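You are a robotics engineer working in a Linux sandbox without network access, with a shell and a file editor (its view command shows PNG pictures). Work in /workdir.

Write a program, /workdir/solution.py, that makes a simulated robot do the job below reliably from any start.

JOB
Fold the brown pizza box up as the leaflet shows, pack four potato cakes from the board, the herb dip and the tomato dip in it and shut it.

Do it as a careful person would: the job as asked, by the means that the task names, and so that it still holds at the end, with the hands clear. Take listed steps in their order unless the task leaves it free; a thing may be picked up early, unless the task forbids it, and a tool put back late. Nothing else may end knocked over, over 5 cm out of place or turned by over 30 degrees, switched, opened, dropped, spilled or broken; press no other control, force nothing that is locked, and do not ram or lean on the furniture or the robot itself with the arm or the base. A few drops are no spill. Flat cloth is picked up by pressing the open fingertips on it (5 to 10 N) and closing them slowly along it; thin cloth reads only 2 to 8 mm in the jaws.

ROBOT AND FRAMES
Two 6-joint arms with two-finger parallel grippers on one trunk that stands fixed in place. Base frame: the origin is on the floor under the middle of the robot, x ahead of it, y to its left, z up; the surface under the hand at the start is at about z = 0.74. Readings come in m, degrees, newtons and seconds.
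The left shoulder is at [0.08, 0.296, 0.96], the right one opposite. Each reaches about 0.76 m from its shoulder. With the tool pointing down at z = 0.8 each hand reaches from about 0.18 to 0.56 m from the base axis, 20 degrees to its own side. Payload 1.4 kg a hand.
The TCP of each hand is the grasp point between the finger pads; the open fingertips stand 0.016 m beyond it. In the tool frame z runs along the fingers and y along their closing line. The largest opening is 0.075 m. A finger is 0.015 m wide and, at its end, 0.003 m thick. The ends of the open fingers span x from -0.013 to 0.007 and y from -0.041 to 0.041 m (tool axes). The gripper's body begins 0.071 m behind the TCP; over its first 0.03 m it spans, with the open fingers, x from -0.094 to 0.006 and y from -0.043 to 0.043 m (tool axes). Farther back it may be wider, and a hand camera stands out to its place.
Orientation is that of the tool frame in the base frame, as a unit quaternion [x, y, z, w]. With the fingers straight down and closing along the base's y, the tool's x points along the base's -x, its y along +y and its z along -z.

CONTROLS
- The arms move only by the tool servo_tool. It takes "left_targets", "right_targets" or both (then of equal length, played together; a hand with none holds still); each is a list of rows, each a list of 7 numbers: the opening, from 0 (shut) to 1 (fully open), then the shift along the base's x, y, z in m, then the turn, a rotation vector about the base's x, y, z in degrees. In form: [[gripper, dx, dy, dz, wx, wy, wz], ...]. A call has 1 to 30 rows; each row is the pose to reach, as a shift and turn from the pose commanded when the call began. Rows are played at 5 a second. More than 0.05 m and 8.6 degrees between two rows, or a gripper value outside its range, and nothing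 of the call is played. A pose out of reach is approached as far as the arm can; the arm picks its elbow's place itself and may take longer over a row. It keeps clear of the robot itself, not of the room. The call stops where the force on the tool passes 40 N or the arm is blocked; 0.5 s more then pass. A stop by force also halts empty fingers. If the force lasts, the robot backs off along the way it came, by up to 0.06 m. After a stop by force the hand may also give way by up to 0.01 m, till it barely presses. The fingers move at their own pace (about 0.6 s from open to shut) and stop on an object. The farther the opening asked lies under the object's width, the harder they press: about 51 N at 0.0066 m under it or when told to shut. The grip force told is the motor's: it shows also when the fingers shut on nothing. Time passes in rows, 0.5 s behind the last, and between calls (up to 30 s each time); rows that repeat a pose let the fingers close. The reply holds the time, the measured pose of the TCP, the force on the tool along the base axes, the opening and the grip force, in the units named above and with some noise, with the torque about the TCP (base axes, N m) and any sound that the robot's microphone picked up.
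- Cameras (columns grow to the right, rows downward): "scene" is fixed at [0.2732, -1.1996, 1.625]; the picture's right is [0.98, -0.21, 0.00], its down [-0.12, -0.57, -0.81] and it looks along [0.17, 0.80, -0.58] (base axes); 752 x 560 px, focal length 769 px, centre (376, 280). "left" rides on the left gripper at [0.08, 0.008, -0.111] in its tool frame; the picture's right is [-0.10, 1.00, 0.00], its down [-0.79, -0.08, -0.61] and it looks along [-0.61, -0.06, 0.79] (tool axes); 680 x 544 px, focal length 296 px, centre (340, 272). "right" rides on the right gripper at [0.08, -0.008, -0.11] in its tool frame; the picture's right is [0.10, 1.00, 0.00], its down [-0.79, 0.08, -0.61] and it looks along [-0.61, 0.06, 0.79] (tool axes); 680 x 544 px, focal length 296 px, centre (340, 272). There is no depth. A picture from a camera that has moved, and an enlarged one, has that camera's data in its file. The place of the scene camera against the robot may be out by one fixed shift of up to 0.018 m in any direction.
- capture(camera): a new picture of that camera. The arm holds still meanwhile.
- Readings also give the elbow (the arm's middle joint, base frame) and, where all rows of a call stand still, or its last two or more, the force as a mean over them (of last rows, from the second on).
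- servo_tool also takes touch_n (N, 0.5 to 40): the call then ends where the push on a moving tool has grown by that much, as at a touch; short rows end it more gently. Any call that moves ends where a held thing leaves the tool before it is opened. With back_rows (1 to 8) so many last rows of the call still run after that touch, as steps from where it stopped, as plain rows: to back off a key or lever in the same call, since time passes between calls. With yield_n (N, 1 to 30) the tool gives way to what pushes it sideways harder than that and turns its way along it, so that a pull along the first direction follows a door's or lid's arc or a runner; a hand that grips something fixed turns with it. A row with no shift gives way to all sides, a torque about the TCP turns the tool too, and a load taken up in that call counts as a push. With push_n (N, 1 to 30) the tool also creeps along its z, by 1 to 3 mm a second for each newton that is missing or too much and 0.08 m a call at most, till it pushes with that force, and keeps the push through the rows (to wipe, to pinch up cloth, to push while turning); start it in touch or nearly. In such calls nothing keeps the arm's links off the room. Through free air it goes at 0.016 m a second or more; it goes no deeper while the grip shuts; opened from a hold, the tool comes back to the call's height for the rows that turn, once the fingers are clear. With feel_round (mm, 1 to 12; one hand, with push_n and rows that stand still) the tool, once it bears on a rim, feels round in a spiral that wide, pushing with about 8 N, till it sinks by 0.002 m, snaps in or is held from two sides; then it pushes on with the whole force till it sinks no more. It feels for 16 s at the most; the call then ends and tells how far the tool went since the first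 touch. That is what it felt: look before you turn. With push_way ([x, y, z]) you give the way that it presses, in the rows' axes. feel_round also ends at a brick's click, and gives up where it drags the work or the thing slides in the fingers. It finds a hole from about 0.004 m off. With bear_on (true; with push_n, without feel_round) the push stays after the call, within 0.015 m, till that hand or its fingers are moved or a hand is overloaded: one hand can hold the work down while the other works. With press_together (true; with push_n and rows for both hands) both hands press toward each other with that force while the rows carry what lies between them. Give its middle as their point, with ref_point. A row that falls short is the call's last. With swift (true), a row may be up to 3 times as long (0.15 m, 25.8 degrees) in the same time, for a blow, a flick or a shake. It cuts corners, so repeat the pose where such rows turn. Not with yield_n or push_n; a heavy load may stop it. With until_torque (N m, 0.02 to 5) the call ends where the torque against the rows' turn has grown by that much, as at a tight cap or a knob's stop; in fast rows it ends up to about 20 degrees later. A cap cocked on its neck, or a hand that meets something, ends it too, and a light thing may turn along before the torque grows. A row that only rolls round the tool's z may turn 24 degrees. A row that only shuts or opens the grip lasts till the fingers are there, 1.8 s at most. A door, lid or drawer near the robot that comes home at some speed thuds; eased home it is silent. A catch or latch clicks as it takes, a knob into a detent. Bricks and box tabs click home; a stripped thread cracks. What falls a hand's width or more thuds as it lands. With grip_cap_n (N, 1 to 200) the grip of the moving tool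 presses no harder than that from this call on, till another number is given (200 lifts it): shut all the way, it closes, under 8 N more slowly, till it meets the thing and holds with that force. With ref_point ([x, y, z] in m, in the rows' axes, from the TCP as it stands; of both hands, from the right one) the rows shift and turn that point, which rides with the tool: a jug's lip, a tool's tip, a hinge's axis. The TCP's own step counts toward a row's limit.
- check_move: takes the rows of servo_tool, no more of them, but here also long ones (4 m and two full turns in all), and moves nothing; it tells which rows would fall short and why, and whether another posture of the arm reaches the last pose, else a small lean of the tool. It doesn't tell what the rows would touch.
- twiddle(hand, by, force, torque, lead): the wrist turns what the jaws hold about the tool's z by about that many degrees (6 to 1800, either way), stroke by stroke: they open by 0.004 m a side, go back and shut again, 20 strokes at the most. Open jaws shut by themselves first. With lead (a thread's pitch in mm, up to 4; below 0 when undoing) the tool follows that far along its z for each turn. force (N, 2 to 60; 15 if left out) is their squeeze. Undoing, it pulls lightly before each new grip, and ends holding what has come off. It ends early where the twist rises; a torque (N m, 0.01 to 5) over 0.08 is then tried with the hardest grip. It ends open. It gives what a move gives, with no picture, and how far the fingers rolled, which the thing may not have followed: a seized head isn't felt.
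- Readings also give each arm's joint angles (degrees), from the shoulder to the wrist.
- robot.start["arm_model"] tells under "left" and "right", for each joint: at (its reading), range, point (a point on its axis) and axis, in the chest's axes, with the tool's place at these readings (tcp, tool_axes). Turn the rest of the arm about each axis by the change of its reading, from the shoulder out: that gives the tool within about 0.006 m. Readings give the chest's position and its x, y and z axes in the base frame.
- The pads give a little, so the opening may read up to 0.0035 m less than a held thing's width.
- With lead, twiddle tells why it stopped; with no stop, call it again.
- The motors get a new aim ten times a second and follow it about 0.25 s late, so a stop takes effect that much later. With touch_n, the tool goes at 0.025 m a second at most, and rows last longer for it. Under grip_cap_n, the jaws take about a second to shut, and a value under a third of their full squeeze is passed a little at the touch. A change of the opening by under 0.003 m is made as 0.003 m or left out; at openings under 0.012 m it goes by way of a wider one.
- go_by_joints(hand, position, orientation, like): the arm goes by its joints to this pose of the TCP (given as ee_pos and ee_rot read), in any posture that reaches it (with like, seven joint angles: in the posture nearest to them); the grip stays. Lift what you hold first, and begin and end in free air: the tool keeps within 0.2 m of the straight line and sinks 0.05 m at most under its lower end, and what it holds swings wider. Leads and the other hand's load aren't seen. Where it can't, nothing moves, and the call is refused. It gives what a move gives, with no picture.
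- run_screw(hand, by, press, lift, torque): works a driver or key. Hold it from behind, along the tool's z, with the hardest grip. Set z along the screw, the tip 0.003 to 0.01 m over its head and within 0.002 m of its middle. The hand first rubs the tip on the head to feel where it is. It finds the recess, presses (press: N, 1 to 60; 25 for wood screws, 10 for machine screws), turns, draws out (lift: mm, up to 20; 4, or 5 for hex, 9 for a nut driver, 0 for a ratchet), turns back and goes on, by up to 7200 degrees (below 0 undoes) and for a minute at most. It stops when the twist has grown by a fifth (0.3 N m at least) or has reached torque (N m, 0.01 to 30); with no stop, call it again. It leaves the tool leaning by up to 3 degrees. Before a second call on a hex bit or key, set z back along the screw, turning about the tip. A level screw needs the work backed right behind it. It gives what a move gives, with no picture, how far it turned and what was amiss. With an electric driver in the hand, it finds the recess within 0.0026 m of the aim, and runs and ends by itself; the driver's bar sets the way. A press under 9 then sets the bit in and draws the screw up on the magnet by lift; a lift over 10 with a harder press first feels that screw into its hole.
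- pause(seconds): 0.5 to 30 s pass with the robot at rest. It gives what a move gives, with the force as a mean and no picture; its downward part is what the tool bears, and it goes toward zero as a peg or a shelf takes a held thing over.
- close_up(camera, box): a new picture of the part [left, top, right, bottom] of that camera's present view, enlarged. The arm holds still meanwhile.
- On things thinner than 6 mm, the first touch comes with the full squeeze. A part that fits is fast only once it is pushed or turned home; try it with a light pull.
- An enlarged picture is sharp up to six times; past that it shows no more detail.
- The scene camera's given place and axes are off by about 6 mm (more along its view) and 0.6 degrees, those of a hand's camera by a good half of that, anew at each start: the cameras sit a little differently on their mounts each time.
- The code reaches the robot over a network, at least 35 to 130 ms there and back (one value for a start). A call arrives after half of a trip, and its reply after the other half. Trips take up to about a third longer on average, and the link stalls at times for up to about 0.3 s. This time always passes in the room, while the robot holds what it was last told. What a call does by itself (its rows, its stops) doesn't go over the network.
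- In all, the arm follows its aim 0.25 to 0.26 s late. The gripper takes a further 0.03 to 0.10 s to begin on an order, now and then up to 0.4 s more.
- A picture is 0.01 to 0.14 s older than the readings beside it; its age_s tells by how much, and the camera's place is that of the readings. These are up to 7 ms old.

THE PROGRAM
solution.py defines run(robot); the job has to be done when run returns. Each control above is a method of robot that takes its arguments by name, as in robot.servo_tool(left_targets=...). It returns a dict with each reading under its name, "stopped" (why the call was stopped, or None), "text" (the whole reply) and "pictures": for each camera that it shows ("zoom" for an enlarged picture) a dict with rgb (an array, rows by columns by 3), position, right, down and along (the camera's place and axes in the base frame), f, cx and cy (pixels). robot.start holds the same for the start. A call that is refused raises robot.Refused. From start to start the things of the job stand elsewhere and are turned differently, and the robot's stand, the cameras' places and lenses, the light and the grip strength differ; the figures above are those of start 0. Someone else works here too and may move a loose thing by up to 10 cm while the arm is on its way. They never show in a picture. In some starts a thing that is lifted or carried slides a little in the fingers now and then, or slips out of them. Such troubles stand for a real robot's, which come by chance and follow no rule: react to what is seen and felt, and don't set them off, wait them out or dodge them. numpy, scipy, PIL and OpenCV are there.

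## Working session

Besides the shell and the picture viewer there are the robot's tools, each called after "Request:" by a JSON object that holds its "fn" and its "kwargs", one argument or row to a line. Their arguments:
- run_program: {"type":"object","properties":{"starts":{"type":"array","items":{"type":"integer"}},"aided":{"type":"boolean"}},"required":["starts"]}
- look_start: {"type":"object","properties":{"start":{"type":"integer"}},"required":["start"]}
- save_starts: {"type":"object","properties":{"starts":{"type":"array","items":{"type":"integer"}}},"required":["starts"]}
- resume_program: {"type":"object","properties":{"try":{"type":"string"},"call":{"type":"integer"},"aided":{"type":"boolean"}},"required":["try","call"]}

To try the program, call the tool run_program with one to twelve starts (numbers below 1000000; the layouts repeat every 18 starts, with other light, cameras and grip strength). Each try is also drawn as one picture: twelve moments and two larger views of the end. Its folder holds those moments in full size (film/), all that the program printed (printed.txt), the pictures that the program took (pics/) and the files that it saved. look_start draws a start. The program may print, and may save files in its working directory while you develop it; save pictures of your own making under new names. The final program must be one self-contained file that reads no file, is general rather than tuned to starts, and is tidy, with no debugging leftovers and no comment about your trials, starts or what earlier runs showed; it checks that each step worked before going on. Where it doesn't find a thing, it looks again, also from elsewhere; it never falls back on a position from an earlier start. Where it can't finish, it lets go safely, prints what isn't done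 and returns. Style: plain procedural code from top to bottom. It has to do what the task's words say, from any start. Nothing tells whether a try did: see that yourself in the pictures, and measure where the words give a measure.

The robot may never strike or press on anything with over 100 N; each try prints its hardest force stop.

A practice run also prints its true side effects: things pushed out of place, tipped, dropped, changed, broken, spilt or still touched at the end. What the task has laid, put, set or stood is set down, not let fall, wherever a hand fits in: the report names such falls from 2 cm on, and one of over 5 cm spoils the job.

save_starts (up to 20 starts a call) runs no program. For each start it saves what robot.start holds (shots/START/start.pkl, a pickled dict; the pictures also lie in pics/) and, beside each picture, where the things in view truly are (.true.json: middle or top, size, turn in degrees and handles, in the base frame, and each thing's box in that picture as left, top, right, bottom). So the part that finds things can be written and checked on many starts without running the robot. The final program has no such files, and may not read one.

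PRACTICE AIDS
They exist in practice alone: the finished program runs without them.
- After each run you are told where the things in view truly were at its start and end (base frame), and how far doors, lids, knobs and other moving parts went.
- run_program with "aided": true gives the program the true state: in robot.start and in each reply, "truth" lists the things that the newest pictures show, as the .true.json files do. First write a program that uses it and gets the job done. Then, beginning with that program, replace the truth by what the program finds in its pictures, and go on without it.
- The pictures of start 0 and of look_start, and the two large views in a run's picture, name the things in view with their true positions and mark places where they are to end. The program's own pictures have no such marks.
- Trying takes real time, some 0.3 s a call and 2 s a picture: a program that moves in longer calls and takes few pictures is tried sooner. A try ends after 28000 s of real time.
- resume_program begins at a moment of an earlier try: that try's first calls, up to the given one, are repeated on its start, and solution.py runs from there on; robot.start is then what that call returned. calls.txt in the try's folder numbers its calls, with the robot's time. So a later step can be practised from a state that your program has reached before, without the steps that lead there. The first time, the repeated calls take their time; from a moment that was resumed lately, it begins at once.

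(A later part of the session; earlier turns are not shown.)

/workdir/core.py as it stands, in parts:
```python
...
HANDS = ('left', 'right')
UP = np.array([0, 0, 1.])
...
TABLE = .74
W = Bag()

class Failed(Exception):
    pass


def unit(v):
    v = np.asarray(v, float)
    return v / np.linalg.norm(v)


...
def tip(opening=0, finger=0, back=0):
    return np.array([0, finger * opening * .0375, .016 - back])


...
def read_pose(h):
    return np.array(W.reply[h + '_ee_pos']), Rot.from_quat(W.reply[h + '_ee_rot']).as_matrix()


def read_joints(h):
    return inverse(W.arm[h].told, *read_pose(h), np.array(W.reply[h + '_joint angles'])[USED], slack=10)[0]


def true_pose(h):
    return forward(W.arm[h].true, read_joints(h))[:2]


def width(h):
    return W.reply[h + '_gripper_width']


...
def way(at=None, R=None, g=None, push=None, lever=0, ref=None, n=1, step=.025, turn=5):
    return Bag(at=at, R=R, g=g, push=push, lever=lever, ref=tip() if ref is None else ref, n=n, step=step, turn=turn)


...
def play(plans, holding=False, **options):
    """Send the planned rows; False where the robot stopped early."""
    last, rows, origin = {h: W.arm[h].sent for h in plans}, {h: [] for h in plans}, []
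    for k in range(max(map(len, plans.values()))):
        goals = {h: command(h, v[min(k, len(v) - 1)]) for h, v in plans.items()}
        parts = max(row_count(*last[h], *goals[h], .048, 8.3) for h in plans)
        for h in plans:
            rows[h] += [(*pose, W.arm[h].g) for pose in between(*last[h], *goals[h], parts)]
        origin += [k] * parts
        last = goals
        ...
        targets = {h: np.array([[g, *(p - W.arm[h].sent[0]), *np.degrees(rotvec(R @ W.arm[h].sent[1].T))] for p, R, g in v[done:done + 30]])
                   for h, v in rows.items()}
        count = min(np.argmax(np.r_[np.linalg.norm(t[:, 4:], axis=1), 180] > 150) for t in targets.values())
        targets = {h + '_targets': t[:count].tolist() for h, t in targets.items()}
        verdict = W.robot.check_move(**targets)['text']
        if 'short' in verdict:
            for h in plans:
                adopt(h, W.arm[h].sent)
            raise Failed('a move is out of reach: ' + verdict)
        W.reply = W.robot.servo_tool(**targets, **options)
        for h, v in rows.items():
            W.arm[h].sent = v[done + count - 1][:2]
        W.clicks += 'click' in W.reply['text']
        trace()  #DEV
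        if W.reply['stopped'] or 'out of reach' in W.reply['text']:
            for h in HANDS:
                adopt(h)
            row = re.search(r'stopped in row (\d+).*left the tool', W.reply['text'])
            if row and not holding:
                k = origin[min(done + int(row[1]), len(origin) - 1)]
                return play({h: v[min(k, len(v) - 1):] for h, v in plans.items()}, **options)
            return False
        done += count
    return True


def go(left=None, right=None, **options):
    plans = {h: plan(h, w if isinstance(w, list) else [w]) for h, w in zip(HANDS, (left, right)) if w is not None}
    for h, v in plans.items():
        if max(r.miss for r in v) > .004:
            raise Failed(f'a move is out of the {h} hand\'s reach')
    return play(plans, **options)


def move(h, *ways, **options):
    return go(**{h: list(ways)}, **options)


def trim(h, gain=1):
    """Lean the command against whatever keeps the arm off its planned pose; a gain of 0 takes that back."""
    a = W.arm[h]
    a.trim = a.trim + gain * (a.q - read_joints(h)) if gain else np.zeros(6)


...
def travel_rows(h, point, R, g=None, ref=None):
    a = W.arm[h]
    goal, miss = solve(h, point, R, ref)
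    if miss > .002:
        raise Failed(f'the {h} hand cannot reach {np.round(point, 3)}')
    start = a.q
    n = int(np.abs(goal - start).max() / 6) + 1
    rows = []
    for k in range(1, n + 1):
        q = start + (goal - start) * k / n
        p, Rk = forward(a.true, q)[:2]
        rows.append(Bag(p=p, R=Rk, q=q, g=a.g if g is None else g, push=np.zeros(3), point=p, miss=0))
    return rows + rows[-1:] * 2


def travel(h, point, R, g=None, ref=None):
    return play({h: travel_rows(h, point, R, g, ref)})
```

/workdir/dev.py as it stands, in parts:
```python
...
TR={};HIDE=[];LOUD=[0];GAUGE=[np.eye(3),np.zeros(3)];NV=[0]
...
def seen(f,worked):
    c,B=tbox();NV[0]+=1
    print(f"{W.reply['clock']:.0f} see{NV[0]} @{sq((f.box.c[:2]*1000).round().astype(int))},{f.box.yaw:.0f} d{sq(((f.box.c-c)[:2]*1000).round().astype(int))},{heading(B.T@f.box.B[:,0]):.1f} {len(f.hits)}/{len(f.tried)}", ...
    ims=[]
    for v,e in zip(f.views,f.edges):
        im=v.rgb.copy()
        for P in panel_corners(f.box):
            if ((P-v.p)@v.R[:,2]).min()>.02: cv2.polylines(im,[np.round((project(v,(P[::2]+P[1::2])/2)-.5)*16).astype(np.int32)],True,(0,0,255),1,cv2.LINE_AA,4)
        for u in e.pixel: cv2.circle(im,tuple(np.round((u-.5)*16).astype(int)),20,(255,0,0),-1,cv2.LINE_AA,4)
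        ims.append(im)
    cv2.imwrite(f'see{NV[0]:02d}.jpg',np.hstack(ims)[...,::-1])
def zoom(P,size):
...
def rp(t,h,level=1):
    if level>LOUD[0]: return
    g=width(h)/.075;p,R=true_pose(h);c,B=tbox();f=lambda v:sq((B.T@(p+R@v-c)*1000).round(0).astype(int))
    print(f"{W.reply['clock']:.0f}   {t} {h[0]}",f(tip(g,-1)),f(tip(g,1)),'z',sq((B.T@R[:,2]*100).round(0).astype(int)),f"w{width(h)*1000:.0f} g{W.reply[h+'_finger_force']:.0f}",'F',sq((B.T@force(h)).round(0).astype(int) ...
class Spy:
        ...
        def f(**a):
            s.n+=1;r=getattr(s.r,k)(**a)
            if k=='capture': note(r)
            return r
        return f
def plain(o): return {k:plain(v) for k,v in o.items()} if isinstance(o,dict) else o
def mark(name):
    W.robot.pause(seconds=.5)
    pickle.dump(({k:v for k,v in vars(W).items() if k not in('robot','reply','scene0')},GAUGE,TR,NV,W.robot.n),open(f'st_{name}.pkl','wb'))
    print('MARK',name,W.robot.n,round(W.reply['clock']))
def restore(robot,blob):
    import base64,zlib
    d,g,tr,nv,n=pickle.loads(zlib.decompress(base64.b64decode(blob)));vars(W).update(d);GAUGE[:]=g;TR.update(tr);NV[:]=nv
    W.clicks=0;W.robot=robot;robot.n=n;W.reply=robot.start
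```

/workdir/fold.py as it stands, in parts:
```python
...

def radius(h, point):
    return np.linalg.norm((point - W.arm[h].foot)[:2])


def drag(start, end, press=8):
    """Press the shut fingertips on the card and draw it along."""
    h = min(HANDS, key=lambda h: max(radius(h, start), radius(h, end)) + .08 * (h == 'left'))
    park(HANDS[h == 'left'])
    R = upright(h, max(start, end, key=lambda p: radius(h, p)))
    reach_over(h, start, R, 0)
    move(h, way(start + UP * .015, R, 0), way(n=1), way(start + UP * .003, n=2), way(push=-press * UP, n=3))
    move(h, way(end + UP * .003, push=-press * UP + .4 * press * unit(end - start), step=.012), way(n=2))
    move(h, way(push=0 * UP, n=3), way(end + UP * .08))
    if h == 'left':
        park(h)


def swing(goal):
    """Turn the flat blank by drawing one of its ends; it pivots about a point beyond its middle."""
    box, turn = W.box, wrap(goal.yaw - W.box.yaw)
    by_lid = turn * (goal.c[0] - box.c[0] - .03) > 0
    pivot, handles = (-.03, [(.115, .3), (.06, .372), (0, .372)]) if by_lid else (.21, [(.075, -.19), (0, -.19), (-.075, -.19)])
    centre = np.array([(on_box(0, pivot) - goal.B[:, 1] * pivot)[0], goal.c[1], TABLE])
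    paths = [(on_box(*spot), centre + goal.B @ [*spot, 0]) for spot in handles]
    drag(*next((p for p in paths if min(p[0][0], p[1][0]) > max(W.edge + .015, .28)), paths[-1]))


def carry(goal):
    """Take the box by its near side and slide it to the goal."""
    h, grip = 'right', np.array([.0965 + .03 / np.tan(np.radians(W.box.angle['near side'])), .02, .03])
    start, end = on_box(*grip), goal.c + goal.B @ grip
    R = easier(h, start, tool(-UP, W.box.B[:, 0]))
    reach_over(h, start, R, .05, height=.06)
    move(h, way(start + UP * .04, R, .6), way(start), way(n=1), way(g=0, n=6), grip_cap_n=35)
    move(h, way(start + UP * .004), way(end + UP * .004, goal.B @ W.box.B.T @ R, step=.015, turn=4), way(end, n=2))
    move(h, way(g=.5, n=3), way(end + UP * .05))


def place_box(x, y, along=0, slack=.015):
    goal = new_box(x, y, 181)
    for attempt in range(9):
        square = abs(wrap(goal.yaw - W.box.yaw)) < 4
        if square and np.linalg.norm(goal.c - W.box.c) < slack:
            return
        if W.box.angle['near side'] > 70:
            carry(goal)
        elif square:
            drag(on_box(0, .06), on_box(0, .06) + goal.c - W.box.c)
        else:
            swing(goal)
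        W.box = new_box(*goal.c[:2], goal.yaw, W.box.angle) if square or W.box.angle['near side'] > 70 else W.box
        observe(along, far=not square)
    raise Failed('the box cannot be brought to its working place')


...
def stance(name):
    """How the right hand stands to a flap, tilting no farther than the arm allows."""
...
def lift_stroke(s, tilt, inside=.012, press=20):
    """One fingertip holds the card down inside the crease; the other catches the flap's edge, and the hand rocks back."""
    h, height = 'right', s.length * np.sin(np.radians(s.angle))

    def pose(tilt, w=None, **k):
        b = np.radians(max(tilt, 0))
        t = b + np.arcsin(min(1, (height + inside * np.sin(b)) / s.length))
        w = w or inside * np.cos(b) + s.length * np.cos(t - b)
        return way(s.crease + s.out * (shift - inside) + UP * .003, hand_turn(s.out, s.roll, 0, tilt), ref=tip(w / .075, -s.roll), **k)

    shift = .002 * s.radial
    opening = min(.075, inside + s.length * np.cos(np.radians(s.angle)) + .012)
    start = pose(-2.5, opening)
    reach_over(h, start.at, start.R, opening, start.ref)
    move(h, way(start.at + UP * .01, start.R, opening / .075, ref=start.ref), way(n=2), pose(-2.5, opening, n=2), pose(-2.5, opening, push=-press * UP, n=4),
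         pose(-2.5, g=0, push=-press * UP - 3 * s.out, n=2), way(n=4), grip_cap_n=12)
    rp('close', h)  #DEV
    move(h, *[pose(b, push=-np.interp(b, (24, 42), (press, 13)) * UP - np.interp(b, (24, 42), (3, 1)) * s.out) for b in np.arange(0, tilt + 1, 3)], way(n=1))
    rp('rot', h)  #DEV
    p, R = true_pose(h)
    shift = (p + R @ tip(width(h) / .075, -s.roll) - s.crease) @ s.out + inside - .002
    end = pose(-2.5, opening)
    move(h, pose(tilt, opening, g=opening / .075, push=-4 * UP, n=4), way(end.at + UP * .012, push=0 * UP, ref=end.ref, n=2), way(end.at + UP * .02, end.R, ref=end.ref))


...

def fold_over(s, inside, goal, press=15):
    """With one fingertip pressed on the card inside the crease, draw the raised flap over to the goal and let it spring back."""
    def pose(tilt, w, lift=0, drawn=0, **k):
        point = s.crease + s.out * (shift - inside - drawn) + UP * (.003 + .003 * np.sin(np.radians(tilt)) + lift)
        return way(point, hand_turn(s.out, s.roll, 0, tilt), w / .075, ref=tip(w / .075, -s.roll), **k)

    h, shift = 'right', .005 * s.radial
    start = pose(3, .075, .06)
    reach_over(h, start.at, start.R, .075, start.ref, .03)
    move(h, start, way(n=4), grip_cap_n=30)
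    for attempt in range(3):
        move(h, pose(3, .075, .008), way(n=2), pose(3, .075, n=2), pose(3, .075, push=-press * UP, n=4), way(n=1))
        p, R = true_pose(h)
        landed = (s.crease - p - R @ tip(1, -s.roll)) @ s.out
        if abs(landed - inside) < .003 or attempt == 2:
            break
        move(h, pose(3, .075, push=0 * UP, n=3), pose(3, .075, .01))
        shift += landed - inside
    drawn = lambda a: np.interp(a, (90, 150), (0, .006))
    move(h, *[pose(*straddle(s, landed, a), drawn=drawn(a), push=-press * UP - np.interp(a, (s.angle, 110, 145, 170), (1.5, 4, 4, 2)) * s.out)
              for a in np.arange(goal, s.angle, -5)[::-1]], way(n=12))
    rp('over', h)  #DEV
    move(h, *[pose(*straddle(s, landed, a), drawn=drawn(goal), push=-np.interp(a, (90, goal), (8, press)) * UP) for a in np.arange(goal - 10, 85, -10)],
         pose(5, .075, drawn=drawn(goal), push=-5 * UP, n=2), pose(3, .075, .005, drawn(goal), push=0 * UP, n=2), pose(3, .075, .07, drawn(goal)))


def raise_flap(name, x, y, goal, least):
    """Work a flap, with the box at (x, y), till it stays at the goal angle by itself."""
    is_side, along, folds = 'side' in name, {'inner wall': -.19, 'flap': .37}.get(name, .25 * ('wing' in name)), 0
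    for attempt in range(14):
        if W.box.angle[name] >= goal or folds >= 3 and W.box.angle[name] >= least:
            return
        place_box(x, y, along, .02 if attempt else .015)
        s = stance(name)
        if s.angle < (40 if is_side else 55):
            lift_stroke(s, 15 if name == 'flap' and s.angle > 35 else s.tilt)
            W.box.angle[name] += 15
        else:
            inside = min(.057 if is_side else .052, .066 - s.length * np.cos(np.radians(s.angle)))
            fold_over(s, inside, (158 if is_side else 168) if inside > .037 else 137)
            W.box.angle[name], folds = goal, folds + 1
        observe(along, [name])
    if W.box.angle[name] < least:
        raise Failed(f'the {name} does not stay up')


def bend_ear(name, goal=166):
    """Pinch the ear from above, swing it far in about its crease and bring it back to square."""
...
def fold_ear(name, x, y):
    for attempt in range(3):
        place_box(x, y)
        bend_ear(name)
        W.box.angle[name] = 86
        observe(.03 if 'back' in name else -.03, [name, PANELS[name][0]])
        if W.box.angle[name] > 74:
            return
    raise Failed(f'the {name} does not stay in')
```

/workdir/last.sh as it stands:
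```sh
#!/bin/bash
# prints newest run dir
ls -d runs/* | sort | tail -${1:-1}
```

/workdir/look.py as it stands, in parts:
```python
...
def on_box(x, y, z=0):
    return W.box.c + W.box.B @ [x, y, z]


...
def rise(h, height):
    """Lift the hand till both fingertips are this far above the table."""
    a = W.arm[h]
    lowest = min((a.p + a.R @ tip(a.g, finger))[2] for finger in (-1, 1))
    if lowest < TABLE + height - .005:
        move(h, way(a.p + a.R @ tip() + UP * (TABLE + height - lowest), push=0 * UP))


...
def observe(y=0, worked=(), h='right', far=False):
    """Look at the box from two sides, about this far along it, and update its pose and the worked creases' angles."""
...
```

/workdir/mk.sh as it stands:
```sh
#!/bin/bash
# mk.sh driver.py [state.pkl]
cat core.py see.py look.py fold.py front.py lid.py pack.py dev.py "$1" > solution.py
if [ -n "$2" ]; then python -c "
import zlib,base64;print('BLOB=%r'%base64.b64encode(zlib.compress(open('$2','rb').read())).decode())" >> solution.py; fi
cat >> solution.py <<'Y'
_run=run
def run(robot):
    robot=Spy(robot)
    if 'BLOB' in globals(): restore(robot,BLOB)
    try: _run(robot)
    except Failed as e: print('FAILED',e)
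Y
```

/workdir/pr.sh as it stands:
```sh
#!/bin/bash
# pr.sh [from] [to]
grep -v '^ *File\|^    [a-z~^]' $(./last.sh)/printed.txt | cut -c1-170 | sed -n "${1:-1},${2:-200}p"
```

Request:
{"fn": "resume_program", "kwargs": {
  "try": "072_start0",
  "call": 68,
  "aided": true
}}

```text
start 0: the program ran to its end; ended at 323 s after 160 calls; force stops 0; side effects: none; picture: runs/073_start0/film.png
truly, at the start (base frame, m): brown pizza box middle [0.413, -0.176, 0.741], turned -142.0 degrees; potato cake middle [0.521, 0.133, 0.758], turned -109.0 degrees; brown pizza box inside top [0.414, -0.177, 0.743], turned -142.0 degrees; potato cake middle [0.547, 0.215, 0.758], turned -39.0 degrees; potato cake middle [0.464, 0.244, 0.758], turned 101.0 degrees; potato cake middle [0.439, 0.162, 0.758], turned 31.0 degrees; herb dip middle [0.353, 0.19, 0.761], turned 71.0 degrees; tomato dip middle [0.381, 0.272, 0.761], turned 71.0 degrees; brown pizza box front wall middle [0.335, -0.076, 0.741], turned to -0.0 degrees (shut 90.0, open 0.0); brown pizza box wall top middle [0.317, -0.053, 0.741], turned to -0.0 degrees (shut 90.0, open 0.0); brown pizza box inner wall middle [0.299, -0.031, 0.741], turned to 0.0 degrees (shut 90.0, open 0.0); brown pizza box right front ear middle [0.239, -0.151, 0.741], turned to -0.0 degrees (shut 90.0, open 0.0); board middle [0.45, 0.202, 0.744], turned 71.0 degrees; brown pizza box right side middle [0.317, -0.251, 0.741], turned to 0.0 degrees (shut 90.0, open 0.0); brown pizza box left front ear middle [0.43, 0.0, 0.741], turned to -0.0 degrees (shut 90.0, open 0.0); brown pizza box left side middle [0.509, -0.1, 0.741], turned to 0.0 degrees (shut 90.0, open 0.0)
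truly, at the end (base frame, m): brown pizza box middle [0.383, -0.291, 0.741], turned -178.0 degrees; potato cake middle [0.521, 0.133, 0.758], turned -109.0 degrees; brown pizza box inside top [0.384, -0.292, 0.743], turned -178.0 degrees; potato cake middle [0.547, 0.215, 0.758], turned -39.0 degrees; potato cake middle [0.464, 0.244, 0.758], turned 101.0 degrees; potato cake middle [0.439, 0.162, 0.758], turned 31.0 degrees; herb dip middle [0.353, 0.19, 0.761], turned 71.0 degrees; tomato dip middle [0.381, 0.272, 0.761], turned 71.0 degrees; brown pizza box right side middle [0.261, -0.294, 0.742], turned to 0.2 degrees (shut 90.0, open 0.0); brown pizza box right back ear middle [0.265, -0.421, 0.742], turned to 0.1 degrees (shut 90.0, open 0.0); brown pizza box back wall middle [0.387, -0.418, 0.742], turned to 0.0 degrees (shut 90.0, open 0.0); brown pizza box front wall middle [0.38, -0.164, 0.742], turned to 0.2 degrees (shut 90.0, open 0.0); brown pizza box right lid wing middle [0.278, -0.547, 0.742], turned to 0.2 degrees (shut 90.0, open 0.0); brown pizza box wall top middle [0.379, -0.135, 0.742], turned to 5.9 degrees (shut 90.0, open 0.0); brown pizza box lid middle [0.39, -0.54, 0.742], turned to -0.0 degrees (shut 90.0, open 0.0); brown pizza box left side middle [0.506, -0.287, 0.742], turned to 0.2 degrees (shut 90.0, open 0.0)
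truly, parts that move: brown pizza box front wall turns from 90 (shut) to 0 (open) degrees: -0 at the start, -1 to 0.2 on the way, 0.2 at the end; brown pizza box wall top turns from 90 (shut) to 0 (open) degrees: -0 at the start, -0 to 20.1 on the way, 5.9 at the end; brown pizza box inner wall turns from 90 (shut) to 0 (open) degrees: 0 at the start, -1 to 51.5 on the way, 21.3 at the end; brown pizza box right front ear turns from 90 (shut) to 0 (open) degrees: -0 at the start, -0 to 0.2 on the way, 0.2 at the end; brown pizza box right side turns from 90 (shut) to 0 (open) degrees: 0 at the start, 0 to 0.2 on the way, 0.2 at the end; brown pizza box left front ear turns from 90 (shut) to 0 (open) degrees: -0 at the start, -0 to 0.2 on the way, 0.2 at the end; brown pizza box left side turns from 90 (shut) to 0 (open) degrees: 0 at the start, 0 to 0.2 on the way, 0.2 at the end; brown pizza box right back ear turns from 90 (shut) to 0 (open) degrees: 0 at the start, 0 to 0.1 on the way, 0.1 at the end
109 see1 @385,-216,201 d0,0,0.3 247/277 | 
134 see2 @363,-268,186 d2,0,0.2 233/263 | 
157 see3 @356,-276,183 d0,0,0.1 269/314 | 
174 see4 @380,-278,182 d1,1,-0.3 303/344 | 
MARK placed 129 174
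184   close r 0,-144,0 -1,-204,-3 z 0,5,-100 w61 g12 F -3,-3,23 
189   rot r -2,-151,2 -2,-164,15 z -2,-70,-71 w18 g0 F -2,-1,12 wt=3
200 see5 @380,-279,182 d0,0,-0.5 171/209 iw=1 | wt=3
209   close r 1,-144,-1 0,-204,-4 z 0,5,-100 w60 g8 F -3,-5,22 wt=3
213   rot r -1,-151,2 -1,-168,20 z -2,-71,-70 w26 g0 F 1,-2,11 wt=4
225 see6 @380,-279,182 d0,0,-0.6 183/208 iw=3 | wt=4
233   close r 0,-146,0 -1,-206,-3 z 0,5,-100 w60 g10 F -1,-4,21 wt=4
238   rot r -2,-153,2 -2,-169,18 z -2,-71,-71 w23 g0 F -1,0,12 wt=5
249 see7 @381,-284,182 d0,0,-0.4 173/206 iw=3 | wt=5
257   close r 1,-144,-1 0,-204,-4 z 0,5,-100 w61 g7 F -2,-5,21 wt=5
262   rot r -1,-157,4 -1,-188,37 z -1,-73,-68 w46 g15 F 0,-2,15 iw=33 wt=20
273 see8 @381,-291,182 d0,0,-0.3 172/207 iw=16 | iw=10 wt=6
281   close r 0,-146,0 0,-203,-3 z 0,5,-100 w58 g10 F -1,-6,21 iw=10 wt=6
286   rot r -2,-157,3 -2,-186,36 z -1,-74,-67 w44 g8 F 2,-3,16 iw=52 wt=17
298 see9 @381,-298,182 d0,0,-0.7 185/202 iw=29 | iw=21 wt=6
316 see10 @383,-292,182 d1,0,-0.5 276/335 | wt=6
FAILED a move is out of reach: right hand would fall short: row 11 (row 11: the arm would meet the robot's body; short by 0.008 m and 2.0 degrees; another posture of the arm reaches the last pose)
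```

```bash
cd /workdir; python - <<'E'
s=open('core.py').read()
s=s.replace('''class Failed(Exception):
    pass
''','''class Failed(Exception):
    """The job cannot be finished."""


class Hitch(Failed):
    """A move was refused or cut short; the step may be tried again."""
''')
s=s.replace('"""Send the planned rows; False where the robot stopped early."""','"""Send the planned rows, once the robot has confirmed that it can follow them."""')
s=s.replace("raise Failed('a move is out of reach: ' + verdict)","raise Hitch(verdict)")
s=s.replace("            return False\n        done += count\n    return True\n","            raise Hitch(W.reply['stopped'] or 'a move fell short')\n        done += count\n")
s=s.replace("raise Failed(f'a move is out","raise Hitch(f'a move is out").replace("raise Failed(f'the {h} hand cannot","raise Hitch(f'the {h} hand cannot")
s=s.replace("    return play(plans, **options)\n","    play(plans, **options)\n").replace("    return go(**","    go(**").replace("    return play({h: travel_rows","    play({h: travel_rows")
open('core.py','w').write(s)
s=open('fold.py').read()
s=s.replace('''def radius(h, point):''','''def let_go():
    for h in HANDS:
        if W.arm[h].p[2] < TABLE + .11:
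            trim(h, 0)
            move(h, way(g=min(1, width(h) / .075 + .3), push=0 * UP, n=4))
            rise(h, .12)


def try_to(step, *args):
    """Carry out a step; after a hitch, free the hands so that it can be tried anew."""
    try:
        step(*args)
        return True
    except Hitch as hitch:
        print('HITCH', step.__name__, str(hitch)[:150])  #DEV
        let_go()
        return False


def radius(h, point):''')
s=s.replace("            carry(goal)","            try_to(carry, goal)").replace("            drag(on_box(0, .06), on_box(0, .06) + goal.c - W.box.c)","            try_to(drag, on_box(0, .06), on_box(0, .06) + goal.c - W.box.c)").replace("            swing(goal)","            try_to(swing, goal)")
s=s.replace("folds = 'side' in name, {'inner wall': -.19, 'flap': .37}.get(name, .25 * ('wing' in name)), 0","folds, smooth = 'side' in name, {'inner wall': -.19, 'flap': .37}.get(name, .25 * ('wing' in name)), 0, True")
s=s.replace("place_box(x, y, along, .02 if attempt else .015)","place_box(x, y, along, .015 if smooth else .006)")
s=s.replace("            lift_stroke(s, 15 if","            smooth = try_to(lift_stroke, s, 15 if").replace("            fold_over(s, inside,","            smooth = try_to(fold_over, s, inside,").replace("        bend_ear(name)\n","        try_to(bend_ear, name)\n")
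open('fold.py','w').write(s)
E
cat > e2.py <<'E'
def run(robot):
    LOUD[0]=1;HIDE.extend(['wall top','inner'])
    y=min(-.28,min(f.at[1] for f in W.food)-.305);near=max(.405,W.edge+.1)
    W.box.angle['inner wall']=29
    observe()
    raise_flap('near side',near,y,80.5,74);mark('near')
    raise_flap('far side',.385,y,80.5,74);mark('far')
    for name in('far front ear','far back ear'): fold_ear(name,.385,y)
    for name in('near front ear','near back ear'): fold_ear(name,near,y)
    mark('ears')
E
grep -n -A3 "^29[0-9]\|31[0-9]" runs/073_start0/calls.txt | tail -12
```

```text
219:219 311.1 s servo_tool
220:220 311.2 s capture
221:221 311.6 s check_move
222:222 315.5 s servo_tool
223:223 315.6 s capture
224:224 315.9 s check_move
225-225 320.9 s servo_tool
226-226 321.0 s check_move
227-227 323.0 s servo_tool
```

```bash
cd /workdir; python - <<'E'
s=open('dev.py').read()
s=s.replace("NV[0]+=1\n    print(f\"{W.reply['clock']:.0f} see{NV[0]}","NV[0]=W.robot.n;save()\n    print(f\"{W.reply['clock']:.0f} see{NV[0]}").replace("f'see{NV[0]:02d}.jpg'","f'see{NV[0]}.jpg'")
a=s.index('def plain(');b=s.index('def restore(')
s=s[:a]+'''def save():
    d={k:v for k,v in vars(W).items() if k not in('robot','scene0')};d['reply']={k:v for k,v in W.reply.items() if k not in('pictures','arm_model')}
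    pickle.dump((d,GAUGE,TR,NV,W.robot.n),open(f'st{W.robot.n}.pkl','wb'))
def mark(name):
    save();print('MARK',name,W.robot.n,round(W.reply['clock']))
'''+s[b:]
s=s.replace("W.reply=robot.start\n","W.reply=d.get('reply',robot.start)\n")
open('dev.py','w').write(s)
E
sed -i "s/    W.box.angle\['inner wall'\]=29/    raise_flap('inner wall',near,y,22,18)/; /^    observe()$/d" e2.py; ./mk.sh e2.py runs/073_start0/st_placed.pkl
```

```text
(no output)
```

Request:
{"fn": "resume_program", "kwargs": {
  "try": "073_start0",
  "call": 129,
  "aided": true
}}

```text
start 0: the program ran to its end; ended at 441 s after 216 calls; force stops 1, the hardest at 40 N; side effects: none; picture: runs/074_start0/film.png
truly, at the start (base frame, m): brown pizza box middle [0.413, -0.176, 0.741], turned -142.0 degrees; potato cake middle [0.521, 0.133, 0.758], turned -109.0 degrees; brown pizza box inside top [0.414, -0.177, 0.743], turned -142.0 degrees; potato cake middle [0.547, 0.215, 0.758], turned -39.0 degrees; potato cake middle [0.464, 0.244, 0.758], turned 101.0 degrees; potato cake middle [0.439, 0.162, 0.758], turned 31.0 degrees; herb dip middle [0.353, 0.19, 0.761], turned 71.0 degrees; tomato dip middle [0.381, 0.272, 0.761], turned 71.0 degrees; brown pizza box front wall middle [0.335, -0.076, 0.741], turned to -0.0 degrees (shut 90.0, open 0.0); brown pizza box wall top middle [0.317, -0.053, 0.741], turned to -0.0 degrees (shut 90.0, open 0.0); brown pizza box inner wall middle [0.299, -0.031, 0.741], turned to 0.0 degrees (shut 90.0, open 0.0); brown pizza box right front ear middle [0.239, -0.151, 0.741], turned to -0.0 degrees (shut 90.0, open 0.0); board middle [0.45, 0.202, 0.744], turned 71.0 degrees; brown pizza box right side middle [0.317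, -0.251, 0.741], turned to 0.0 degrees (shut 90.0, open 0.0); brown pizza box left front ear middle [0.43, 0.0, 0.741], turned to -0.0 degrees (shut 90.0, open 0.0); brown pizza box left side middle [0.509, -0.1, 0.741], turned to 0.0 degrees (shut 90.0, open 0.0)
truly, at the end (base frame, m): brown pizza box middle [0.405, -0.287, 0.741], turned -178.0 degrees; potato cake middle [0.521, 0.133, 0.758], turned -109.0 degrees; brown pizza box inside top [0.405, -0.288, 0.743], turned -178.0 degrees; potato cake middle [0.547, 0.215, 0.758], turned -39.0 degrees; potato cake middle [0.464, 0.244, 0.758], turned 101.0 degrees; potato cake middle [0.439, 0.162, 0.758], turned 31.0 degrees; herb dip middle [0.353, 0.19, 0.761], turned 71.0 degrees; tomato dip middle [0.381, 0.272, 0.761], turned 71.0 degrees; brown pizza box back wall middle [0.409, -0.414, 0.742], turned to 0.0 degrees (shut 90.0, open 0.0); brown pizza box right side middle [0.283, -0.29, 0.742], turned to 0.2 degrees (shut 90.0, open 0.0); brown pizza box left side middle [0.527, -0.283, 0.742], turned to 0.2 degrees (shut 90.0, open 0.0); brown pizza box right back ear middle [0.287, -0.417, 0.742], turned to 0.2 degrees (shut 90.0, open 0.0); brown pizza box front wall middle [0.402, -0.159, 0.742], turned to 0.1 degrees (shut 90.0, open 0.0); brown pizza box left back ear middle [0.531, -0.41, 0.742], turned to 0.2 degrees (shut 90.0, open 0.0); brown pizza box wall top middle [0.401, -0.13, 0.742], turned to 4.7 degrees (shut 90.0, open 0.0); brown pizza box right front ear middle [0.28, -0.162, 0.742], turned to 0.2 degrees (shut 90.0, open 0.0)
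truly, parts that move: brown pizza box front wall turns from 90 (shut) to 0 (open) degrees: -0 at the start, -1 to 0.3 on the way, 0.1 at the end; brown pizza box wall top turns from 90 (shut) to 0 (open) degrees: -0 at the start, -0 to 16.7 on the way, 4.7 at the end; brown pizza box inner wall turns from 90 (shut) to 0 (open) degrees: 0 at the start, -0.8 to 51.1 on the way, 20.8 at the end; brown pizza box right front ear turns from 90 (shut) to 0 (open) degrees: -0 at the start, -0 to 0.2 on the way, 0.2 at the end; brown pizza box right side turns from 90 (shut) to 0 (open) degrees: 0 at the start, 0 to 0.2 on the way, 0.2 at the end; brown pizza box left front ear turns from 90 (shut) to 0 (open) degrees: -0 at the start, -0 to 0.1 on the way, 0.1 at the end; brown pizza box left side turns from 90 (shut) to 0 (open) degrees: 0 at the start, 0 to 0.2 on the way, 0.2 at the end; brown pizza box right back ear turns from 90 (shut) to 0 (open) degrees: 0 at the start, 0 to 0.2 on the way, 0.2 at the end
193 see143 @397,-281,182 d1,-1,-0.6 181/187 | 
201   close r 0,-146,-1 -1,-205,-4 z 0,5,-100 w59 g13 F -1,-5,22 
205   rot r -2,-152,2 -2,-169,19 z -2,-71,-70 w24 g0 F -2,-1,12 
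217 see159 @397,-284,182 d1,0,-0.6 180/204 iw=2 | 
225   close r 0,-145,-1 -1,-204,-4 z 0,5,-100 w59 g11 F -3,-6,22 
230   rot r -2,-157,3 -2,-188,36 z -1,-73,-68 w46 g15 F 0,-2,15 
241 see175 @398,-293,182 d0,0,-0.6 188/207 iw=14 | 
250   close r -1,-145,0 -2,-203,-3 z 0,5,-100 w58 g9 F -2,-5,22 
254   rot r -3,-156,3 -3,-186,35 z -2,-73,-68 w44 g12 F 0,-2,16 
265 see191 @398,-301,182 d0,0,-0.8 171/201 iw=26 | 
282 see205 @404,-288,182 d0,-1,-0.5 331/339 | 
288 EXTRA ['stopped in row 13 (right hand): the force on the tool passed its limit at 40 N (the readings are from after the stop); the commanded pose is now the measured on']
HITCH lift_stroke stopped in row 13 (right hand): the force on the tool passed its limit at 40 N (the readings are from after the stop); the commanded pose is now the m
298 see219 @404,-289,182 d1,-1,-0.7 269/344 ns=0 | 
312 see233 @405,-288,182 d1,0,-0.5 313/334 | 
328 see247 @404,-288,182 d1,-1,-0.6 315/334 | 
344 see261 @404,-288,182 d1,0,-0.6 313/328 | 
360 see275 @404,-288,182 d1,-1,-0.6 292/332 | 
376 see289 @404,-288,182 d1,-1,-0.6 305/336 | 
392 see303 @404,-288,182 d1,0,-0.6 245/336 | 
409 see317 @404,-288,182 d1,0,-0.6 321/336 | 
425 see331 @404,-288,182 d1,0,-0.5 324/334 | 
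441 see345 @404,-288,182 d1,0,-0.6 326/336 | 
FAILED the box cannot be brought to its working place
```

```bash
cd /workdir; python - <<'E'
s=open('fold.py').read()
s=s.replace('''    move(h, way(end + UP * .003, push=-press * UP + .4 * press * unit(end - start), step=.012), way(n=2))
    move(h, way(push=0 * UP, n=3), way(end + UP * .08))
''','''    landed = fingertip(h)
    move(h, way(end + UP * .003, push=-press * UP + .4 * press * unit(end - start), step=.012), way(n=2))
    end = end + (end - start - fingertip(h) + landed) * [1, 1, 0]
    move(h, way(end + UP * .003, n=2), way(n=2), way(push=0 * UP, n=3), way(end + UP * .08))
''')
s=s.replace("def place_box(x, y, along=0, slack=.015):","def place_box(x, y, along=0, slack=.015):").replace("< slack:","< slack + .002 * attempt:")
open('fold.py','w').write(s)
s=open('core.py').read()
s=s.replace('''def width(h):''','''def fingertip(h, finger=0):
    p, R = true_pose(h)
    return p + R @ tip(width(h) / .075, finger)


def width(h):''')
open('core.py','w').write(s)
E
cat > e3.py <<'E'
def run(robot):
    LOUD[0]=1;HIDE.extend(['wall top','inner'])
    global move
    m0=move
    def mv(h,*ws,**k):
        if len(ws)<6: return m0(h,*ws,**k)
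        for w in ws[:6]:
            m0(h,w,**k);rp('w',h);a=W.arm[h];print('     q',a.q.round(1),'slip',a.slip.round(1),'read-q',(read_joints(h)-a.q).round(1),'sent',(a.sent[0]-read_pose(h)[0])*1000)
        raise Failed('end')
    move=mv
    s=stance('near side');print(s.tilt,s.steep,s.roll,W.arm['right'].told.limits.T)
    lift_stroke(s,s.tilt)
E
./mk.sh e3.py runs/074_start0/st205.pkl
```

```text
(no output)
```

Request:
{"fn": "resume_program", "kwargs": {
  "try": "074_start0",
  "call": 205,
  "aided": true
}}

```text
start 0: the program ran to its end; ended at 292 s after 14 calls; force stops 0; side effects: cake box is still touched; cake box right side is still touched; picture: runs/075_start0/film.png
truly, at the start (base frame, m): brown pizza box middle [0.413, -0.176, 0.741], turned -142.0 degrees; potato cake middle [0.521, 0.133, 0.758], turned -109.0 degrees; brown pizza box inside top [0.414, -0.177, 0.743], turned -142.0 degrees; potato cake middle [0.547, 0.215, 0.758], turned -39.0 degrees; potato cake middle [0.464, 0.244, 0.758], turned 101.0 degrees; potato cake middle [0.439, 0.162, 0.758], turned 31.0 degrees; herb dip middle [0.353, 0.19, 0.761], turned 71.0 degrees; tomato dip middle [0.381, 0.272, 0.761], turned 71.0 degrees; brown pizza box front wall middle [0.335, -0.076, 0.741], turned to -0.0 degrees (shut 90.0, open 0.0); brown pizza box wall top middle [0.317, -0.053, 0.741], turned to -0.0 degrees (shut 90.0, open 0.0); brown pizza box inner wall middle [0.299, -0.031, 0.741], turned to 0.0 degrees (shut 90.0, open 0.0); brown pizza box right front ear middle [0.239, -0.151, 0.741], turned to -0.0 degrees (shut 90.0, open 0.0); board middle [0.45, 0.202, 0.744], turned 71.0 degrees; brown pizza box right side middle [0.317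, -0.251, 0.741], turned to 0.0 degrees (shut 90.0, open 0.0); brown pizza box left front ear middle [0.43, 0.0, 0.741], turned to -0.0 degrees (shut 90.0, open 0.0); brown pizza box left side middle [0.509, -0.1, 0.741], turned to 0.0 degrees (shut 90.0, open 0.0)
truly, at the end (base frame, m): brown pizza box middle [0.404, -0.287, 0.741], turned -178.0 degrees; potato cake middle [0.521, 0.133, 0.758], turned -109.0 degrees; brown pizza box inside top [0.404, -0.289, 0.743], turned -178.0 degrees; potato cake middle [0.547, 0.215, 0.758], turned -39.0 degrees; potato cake middle [0.464, 0.244, 0.758], turned 101.0 degrees; potato cake middle [0.439, 0.162, 0.758], turned 31.0 degrees; herb dip middle [0.353, 0.19, 0.761], turned 71.0 degrees; tomato dip middle [0.381, 0.272, 0.761], turned 71.0 degrees; brown pizza box right side middle [0.282, -0.291, 0.742], turned to 0.4 degrees (shut 90.0, open 0.0); brown pizza box right back ear middle [0.286, -0.417, 0.742], turned to 0.2 degrees (shut 90.0, open 0.0); brown pizza box back wall middle [0.408, -0.415, 0.741], turned to 0.1 degrees (shut 90.0, open 0.0); brown pizza box front wall middle [0.401, -0.16, 0.742], turned to 0.1 degrees (shut 90.0, open 0.0); brown pizza box right lid wing middle [0.299, -0.543, 0.742], turned to 0.2 degrees (shut 90.0, open 0.0); brown pizza box wall top middle [0.4, -0.131, 0.742], turned to 4.7 degrees (shut 90.0, open 0.0); brown pizza box lid middle [0.411, -0.537, 0.742], turned to -0.1 degrees (shut 90.0, open 0.0); brown pizza box left side middle [0.526, -0.284, 0.742], turned to 0.2 degrees (shut 90.0, open 0.0)
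truly, parts that move: brown pizza box front wall turns from 90 (shut) to 0 (open) degrees: -0 at the start, -1 to 0.3 on the way, 0.1 at the end; brown pizza box wall top turns from 90 (shut) to 0 (open) degrees: -0 at the start, -0 to 16.7 on the way, 4.7 at the end; brown pizza box inner wall turns from 90 (shut) to 0 (open) degrees: 0 at the start, -0.8 to 51.1 on the way, 20.8 at the end; brown pizza box right front ear turns from 90 (shut) to 0 (open) degrees: -0 at the start, -0 to 0.2 on the way, 0.2 at the end; brown pizza box right side turns from 90 (shut) to 0 (open) degrees: 0 at the start, 0 to 0.4 on the way, 0.4 at the end; brown pizza box left front ear turns from 90 (shut) to 0 (open) degrees: -0 at the start, -0 to 0.1 on the way, 0.1 at the end; brown pizza box left side turns from 90 (shut) to 0 (open) degrees: 0 at the start, 0 to 0.2 on the way, 0.2 at the end; brown pizza box back wall turns from 90 (shut) to 0 (open) degrees: 0 at the start, 0 to 0.1 on the way, 0.1 at the end
42 33 1 [[-148.  -88.    2.  -88.    2. -118.]
 [ 173.  118.  175.   88.  178.  118.]]
286   w r 96,40,8 171,39,8 z 0,-1,-100 w75 g0 F 0,-2,1 
     q [  2.5  13.4 147.1  18.   89.8 -84.5] slip [-1.   1.   1.  -1.  -0.2 -1. ] read-q [-0.2  0.4  0.5  1.9 -0.4 -0.2] sent [ 6.774 -1.066 -3.118]
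287   w r 87,40,9 162,39,7 z -3,0,-100 w75 g0 F -1,-1,2 
     q [  2.5  13.4 147.1  18.   89.8 -84.5] slip [-1.   1.   1.  -1.  -0.2 -1. ] read-q [-0.1  0.6  0.5 -0.5 -0.3 -0.1] sent [-2.526 -1.566 -2.318]
288   w r 87,40,3 162,39,0 z -3,0,-100 w75 g0 F 0,-2,6 
     q [  2.5  16.  147.6  15.   89.8 -84.5] slip [-1.   1.   1.  -1.  -0.2 -1. ] read-q [-0.1 -0.3  0.2  0.8 -0.3 -0.1] sent [-2.481 -1.477 -5.774]
290   w r 96,40,-2 170,39,-2 z 0,-1,-100 w75 g0 F 1,-2,24 
     q [  2.5  16.  147.6  15.   89.8 -84.5] slip [-1.   1.   1.  -1.  -0.2 -1. ] read-q [-0.3  0.5  0.6  1.3 -0.5 -0.2] sent [-52.267  11.688 -16.63 ]
291   w r 90,39,-1 154,39,-2 z -1,-1,-100 w64 g0 F 7,-4,27 
     q [  2.5  16.8 146.1  15.6  89.8 -84.5] slip [-1.   1.   0.2 -0.6 -0.2 -1. ] read-q [-0.2  0.5  0.3  1.  -0.6 -0.3] sent [-18.477  12.512 -17.352]
292   w r 87,38,1 149,38,0 z -3,-1,-100 w61 g13 F 8,-2,26 
     q [  2.5  16.8 146.1  15.6  89.8 -84.5] slip [-1.   1.   0.2 -0.6 -0.2 -1. ] read-q [-0.1  0.1  0.1  0.9 -0.6 -0.3] sent [ -1.433  12.45  -17.6  ]
FAILED end
```

```bash
cd /workdir; python - <<'E'
s=open('fold.py').read()
s=s.replace('''way(n=2), pose(-2.5, opening, n=2), pose(-2.5, opening, push=-press * UP, n=4),
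         pose(-2.5, g=0, push=-press * UP - 3 * s.out, n=2), way(n=4), grip_cap_n=12)''','''way(n=3), pose(-2.5, opening, n=2), way(push=-press * UP, n=5), way(n=1),
         pose(-2.5, g=0, push=-press * UP - 3 * s.out, lever=s.out * opening / 2, n=3), way(n=3), grip_cap_n=12)''')
open('fold.py','w').write(s)
E
sed -i "/raise_flap('inner wall'/d" e2.py; ./mk.sh e2.py runs/074_start0/st205.pkl
```

```text
(no output)
```

Request:
{"fn": "resume_program", "kwargs": {
  "try": "074_start0",
  "call": 205,
  "aided": true
}}

```text
start 0: the program ran to its end; ended at 1037 s after 516 calls; force stops 0; side effects: none; picture: runs/076_start0/film.png
truly, at the start (base frame, m): brown pizza box middle [0.413, -0.176, 0.741], turned -142.0 degrees; potato cake middle [0.521, 0.133, 0.758], turned -109.0 degrees; brown pizza box inside top [0.414, -0.177, 0.743], turned -142.0 degrees; potato cake middle [0.547, 0.215, 0.758], turned -39.0 degrees; potato cake middle [0.464, 0.244, 0.758], turned 101.0 degrees; potato cake middle [0.439, 0.162, 0.758], turned 31.0 degrees; herb dip middle [0.353, 0.19, 0.761], turned 71.0 degrees; tomato dip middle [0.381, 0.272, 0.761], turned 71.0 degrees; brown pizza box front wall middle [0.335, -0.076, 0.741], turned to -0.0 degrees (shut 90.0, open 0.0); brown pizza box wall top middle [0.317, -0.053, 0.741], turned to -0.0 degrees (shut 90.0, open 0.0); brown pizza box inner wall middle [0.299, -0.031, 0.741], turned to 0.0 degrees (shut 90.0, open 0.0); brown pizza box right front ear middle [0.239, -0.151, 0.741], turned to -0.0 degrees (shut 90.0, open 0.0); board middle [0.45, 0.202, 0.744], turned 71.0 degrees; brown pizza box right side middle [0.317, -0.251, 0.741], turned to 0.0 degrees (shut 90.0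, open 0.0); brown pizza box left front ear middle [0.43, 0.0, 0.741], turned to -0.0 degrees (shut 90.0, open 0.0); brown pizza box left side middle [0.509, -0.1, 0.741], turned to 0.0 degrees (shut 90.0, open 0.0)
truly, at the end (base frame, m): brown pizza box middle [0.378, -0.272, 0.742], turned -169.0 degrees; potato cake middle [0.521, 0.133, 0.758], turned -109.0 degrees; brown pizza box inside top [0.378, -0.274, 0.743], turned -169.0 degrees; potato cake middle [0.547, 0.215, 0.758], turned -39.0 degrees; potato cake middle [0.464, 0.244, 0.758], turned 101.0 degrees; potato cake middle [0.439, 0.162, 0.758], turned 31.0 degrees; herb dip middle [0.353, 0.19, 0.761], turned 71.0 degrees; tomato dip middle [0.381, 0.272, 0.761], turned 71.0 degrees; brown pizza box right back ear middle [0.327, -0.383, 0.77], turned to 89.8 degrees (shut 90.0, open 0.0); brown pizza box left back ear middle [0.469, -0.358, 0.771], turned to 82.3 degrees (shut 90.0, open 0.0); brown pizza box back wall middle [0.402, -0.397, 0.742], turned to -0.0 degrees (shut 90.0, open 0.0); brown pizza box right side middle [0.28, -0.292, 0.767], turned to 83.8 degrees (shut 90.0, open 0.0); brown pizza box left side middle [0.476, -0.253, 0.767], turned to 80.9 degrees (shut 90.0, open 0.0); brown pizza box right front ear middle [0.29, -0.189, 0.77], turned to 88.9 degrees (shut 90.0, open 0.0); brown pizza box lid middle [0.426, -0.517, 0.741], turned to 0.0 degrees (shut 90.0, open 0.0); brown pizza box left front ear middle [0.428, -0.158, 0.771], turned to 82.6 degrees (shut 90.0, open 0.0)
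truly, parts that move: brown pizza box front wall turns from 90 (shut) to 0 (open) degrees: -0 at the start, -0.8 to 0.6 on the way, 0 at the end; brown pizza box wall top turns from 90 (shut) to 0 (open) degrees: -0 at the start, -0 to 5.4 on the way, 5.4 at the end; brown pizza box inner wall turns from 90 (shut) to 0 (open) degrees: 0 at the start, 0 to 20.8 on the way, 20.2 at the end; brown pizza box right front ear turns from 90 (shut) to 0 (open) degrees: -0 at the start, -13.3 to 164.4 on the way, 88.9 at the end; brown pizza box right side turns from 90 (shut) to 0 (open) degrees: 0 at the start, 0 to 142.5 on the way, 83.8 at the end; brown pizza box left front ear turns from 90 (shut) to 0 (open) degrees: -0 at the start, -2.5 to 152.4 on the way, 82.6 at the end; brown pizza box left side turns from 90 (shut) to 0 (open) degrees: 0 at the start, 0 to 134.7 on the way, 80.9 at the end; brown pizza box back wall turns from 90 (shut) to 0 (open) degrees: 0 at the start, -0.5 to 4.6 on the way, -0 at the end
d_over stopped in row 30 (right hand): the arm was blocked (hand on something outside); the commanded pose is now the measured one
657 see459 @350,-280,182 d0,-1,-0.4 307/368 fs=77 | ls=78 rs=83
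676 see473 @372,-280,181 d1,-1,-0.6 361/380 | ls=78 rs=83
694 see487 @372,-279,181 d1,-1,-0.4 364/386 | ls=78 rs=83
713 see501 @370,-279,181 d1,-1,-0.3 359/383 | ls=77 rs=83
731 see515 @372,-279,181 d1,0,-0.3 368/385 | ls=77 rs=83
750 EXTRA ['stopped in row 25 (right hand): the held thing left the tool; the commanded pose is now the measured one']
753 EXTRA ['stopped in row 9 (right hand): the arm was blocked (hand on something outside); the commanded pose is now the measured one']
HITCH fold_over stopped in row 9 (right hand): the arm was blocked (hand on something outside); the commanded pose is now the measured one
764 see539 @345,-282,182 d1,-1,0.1 325/366 fs=82 | ls=82 rs=83
MARK far 539 764
783 see553 @373,-281,181 d1,-1,-0.5 364/381 | ls=81 rs=83
799   bent r -78,-59,34 -76,-60,34 z 4,-3,-100 w2 g31 F 7,1,2 TILT2 lfe=152 ls=89 rs=83
810 see569 @388,-296,192 d1,-1,0.1 347/353 ffe=84 fs=82 | lfe=83 ls=82 rs=83
833 see585 @374,-278,181 d1,0,-0.2 369/381 | lfe=83 ls=81 rs=83
847   bent r -74,62,27 -76,61,27 z -3,0,-100 w2 g32 F -4,0,2 lbe=152 lfe=83 ls=92 rs=83
858 see601 @394,-261,168 d1,0,-0.6 371/382 fbe=81 fs=83 | lbe=83 lfe=83 ls=82 rs=83
875 see615 @393,-279,180 d1,0,-0.1 395/407 | lbe=83 lfe=83 ls=82 rs=83
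891   bent r 87,-56,27 85,-56,27 z -4,1,-100 w2 g31 F -4,-1,0 lfe=83 ls=81 rfe=164 rs=88
901 see631 @386,-281,179 d2,0,-0.7 330/352 nfe=83 ns=80 | lbe=83 lfe=83 ls=81 rfe=89 rs=84
918 see645 @390,-281,181 d1,-1,-0.7 360/388 | lbe=83 lfe=83 ls=81 rfe=89 rs=84
934   bent r 83,55,28 85,55,28 z 3,-2,-100 w2 g31 F -3,2,-1 lbe=82 ls=81 rbe=164 rfe=89 rs=92
944 see661 @376,-282,184 d0,-1,-0.6 403/413 nbe=71 ns=84 | lbe=82 lfe=83 ls=81 rbe=89 rfe=89 rs=84
968 see677 @392,-281,181 d0,0,-0.4 365/382 | lbe=82 lfe=83 ls=81 rbe=89 rfe=89 rs=84
981   bent r 80,67,27 82,66,27 z 4,1,-100 w2 g32 F -4,1,-1 TILT5 bw=5 lbe=82 ls=81 rbe=155 rfe=89 rs=89
991 see691 @366,-268,195 d0,0,0.2 400/441 nbe=72 ns=84 | lbe=82 lfe=83 ls=81 rbe=86 rfe=89 rs=84
1014 see707 @393,-283,181 d0,0,0.0 383/403 | lbe=82 lfe=83 ls=81 rbe=86 rfe=89 rs=84
1028   bent r 83,68,28 85,67,28 z 4,1,-100 w2 g32 F -2,1,0 TILT4 bw=4 lbe=82 ls=81 rbe=158 rfe=89 rs=90
1037 see721 @377,-273,191 d0,-1,-0.1 406/420 nbe=73 ns=85 | lbe=82 lfe=83 ls=81 rbe=90 rfe=89 rs=84
FAILED the near back ear does not stay in
```

```bash
cd /workdir; ./pr.sh 1 48 | cut -c1-135
```

```text
290   close r 89,38,0 149,37,-1 z -3,-1,-100 w61 g11 F 10,-3,27 
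294   rot r 91,39,2 109,40,17 z 65,-1,-76 w24 g0 F 7,0,10 rs=14
306 see221 @405,-289,182 d1,-1,0.2 309/338 ns=13 | rs=14
314   close r 86,39,1 147,39,-1 z -3,0,-100 w61 g14 F 9,0,25 rs=14
318   rot r 96,41,2 130,42,33 z 69,2,-73 w46 g10 F 7,0,12 rs=58
330 see237 @411,-288,181 d1,0,0.0 320/334 ns=25 | rs=26
339   close r 85,40,1 142,40,-1 z -3,0,-100 w57 g14 F 8,0,26 rs=26
344   rot r 97,40,5 124,40,31 z 69,1,-73 w38 g7 F 6,-1,12 rs=76
355 see253 @421,-288,181 d2,0,-0.6 315/327 ns=36 | rs=36
370 see267 @407,-282,181 d1,0,-0.4 277/326 | rs=36
378   close r 86,38,1 129,38,-1 z -5,0,-100 w43 g6 F 5,-1,22 rs=48
381   rot r 92,39,2 94,39,3 z 64,1,-77 w2 g26 F 8,-1,11 rs=128
393 see283 @411,-283,180 d1,-1,-0.2 285/315 ns=66 | rs=66
410   over r 55,39,3 71,39,17 z 64,0,-76 w21 g6 F -2,-1,14 rbe=-13 rfe=-13 rs=142
421 see303 @418,-282,180 d2,0,-0.2 346/404 ns=80 | rs=81
437   over r 48,39,2 71,39,17 z 55,0,-84 w27 g5 F 1,-1,11 rbe=-13 rfe=-13 rs=142
449 see321 @431,-283,179 d1,-1,-0.3 352/392 ns=84 | rs=83
MARK near 321 449
468 see335 @384,-280,181 d1,0,-0.3 319/400 | rs=83
477   close r -139,42,-5 -82,42,-1 z 6,0,-100 w57 g13 F -9,0,21 rs=83
482   rot r -86,40,-3 -86,40,-3 z -74,0,-68 w0 g13 F -2,-1,10 ls=8 rs=83
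494 see351 @368,-283,182 d1,-1,-0.3 300/391 fs=8 | ls=8 rs=83
513 see365 @382,-281,181 d1,0,0.2 343/395 | ls=8 rs=83
522   close r -139,39,-5 -82,39,-1 z 6,-1,-100 w58 g13 F -9,-2,20 ls=8 rs=83
527   rot r -118,40,34 -89,39,-2 z -79,1,-62 w47 g8 F 0,-1,17 ls=61 rs=83
539 see381 @361,-284,182 d1,-1,-0.3 323/387 fs=29 | ls=28 rs=83
558 see395 @380,-281,180 d1,-1,-0.1 368/388 | ls=28 rs=83
567   close r -134,39,-5 -82,39,-1 z 7,-1,-100 w52 g10 F -8,-2,21 ls=28 rs=83
572   rot r -111,41,29 -87,41,-2 z -79,1,-61 w40 g8 F 1,0,18 ls=88 rs=83
584 see411 @360,-284,181 d1,0,-0.4 329/386 fs=40 | ls=43 rs=83
602 see425 @379,-279,181 d1,-1,-0.2 365/393 | ls=43 rs=83
614   close r -97,41,-3 -82,41,-2 z 12,-1,-99 w15 g2 F -7,-1,22 ls=77 rs=83
618   rot r -92,41,3 -86,41,-3 z -76,1,-65 w9 g14 F -2,0,18 ls=130 rs=83
630 see441 @382,-277,181 d2,-1,-0.2 366/391 fs=67 | ls=68 rs=83
647 EXTRA ['stopped in row 30 (right hand): the arm was blocked (hand on something outside); the commanded pose is now the measured one
HITCH fold_over stopped in row 30 (right hand): the arm was blocked (hand on something outside); the commanded pose is now the measured
657 see459 @350,-280,182 d0,-1,-0.4 307/368 fs=77 | ls=78 rs=83
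676 see473 @372,-280,181 d1,-1,-0.6 361/380 | ls=78 rs=83
694 see487 @372,-279,181 d1,-1,-0.4 364/386 | ls=78 rs=83
713 see501 @370,-279,181 d1,-1,-0.3 359/383 | ls=77 rs=83
731 see515 @372,-279,181 d1,0,-0.3 368/385 | ls=77 rs=83
750 EXTRA ['stopped in row 25 (right hand): the held thing left the tool; the commanded pose is now the measured one']
753 EXTRA ['stopped in row 9 (right hand): the arm was blocked (hand on something outside); the commanded pose is now the measured one'
HITCH fold_over stopped in row 9 (right hand): the arm was blocked (hand on something outside); the commanded pose is now the measured 
764 see539 @345,-282,182 d1,-1,0.1 325/366 fs=82 | ls=82 rs=83
MARK far 539 764
783 see553 @373,-281,181 d1,-1,-0.5 364/381 | ls=81 rs=83
799   bent r -78,-59,34 -76,-60,34 z 4,-3,-100 w2 g31 F 7,1,2 TILT2 lfe=152 ls=89 rs=83
```

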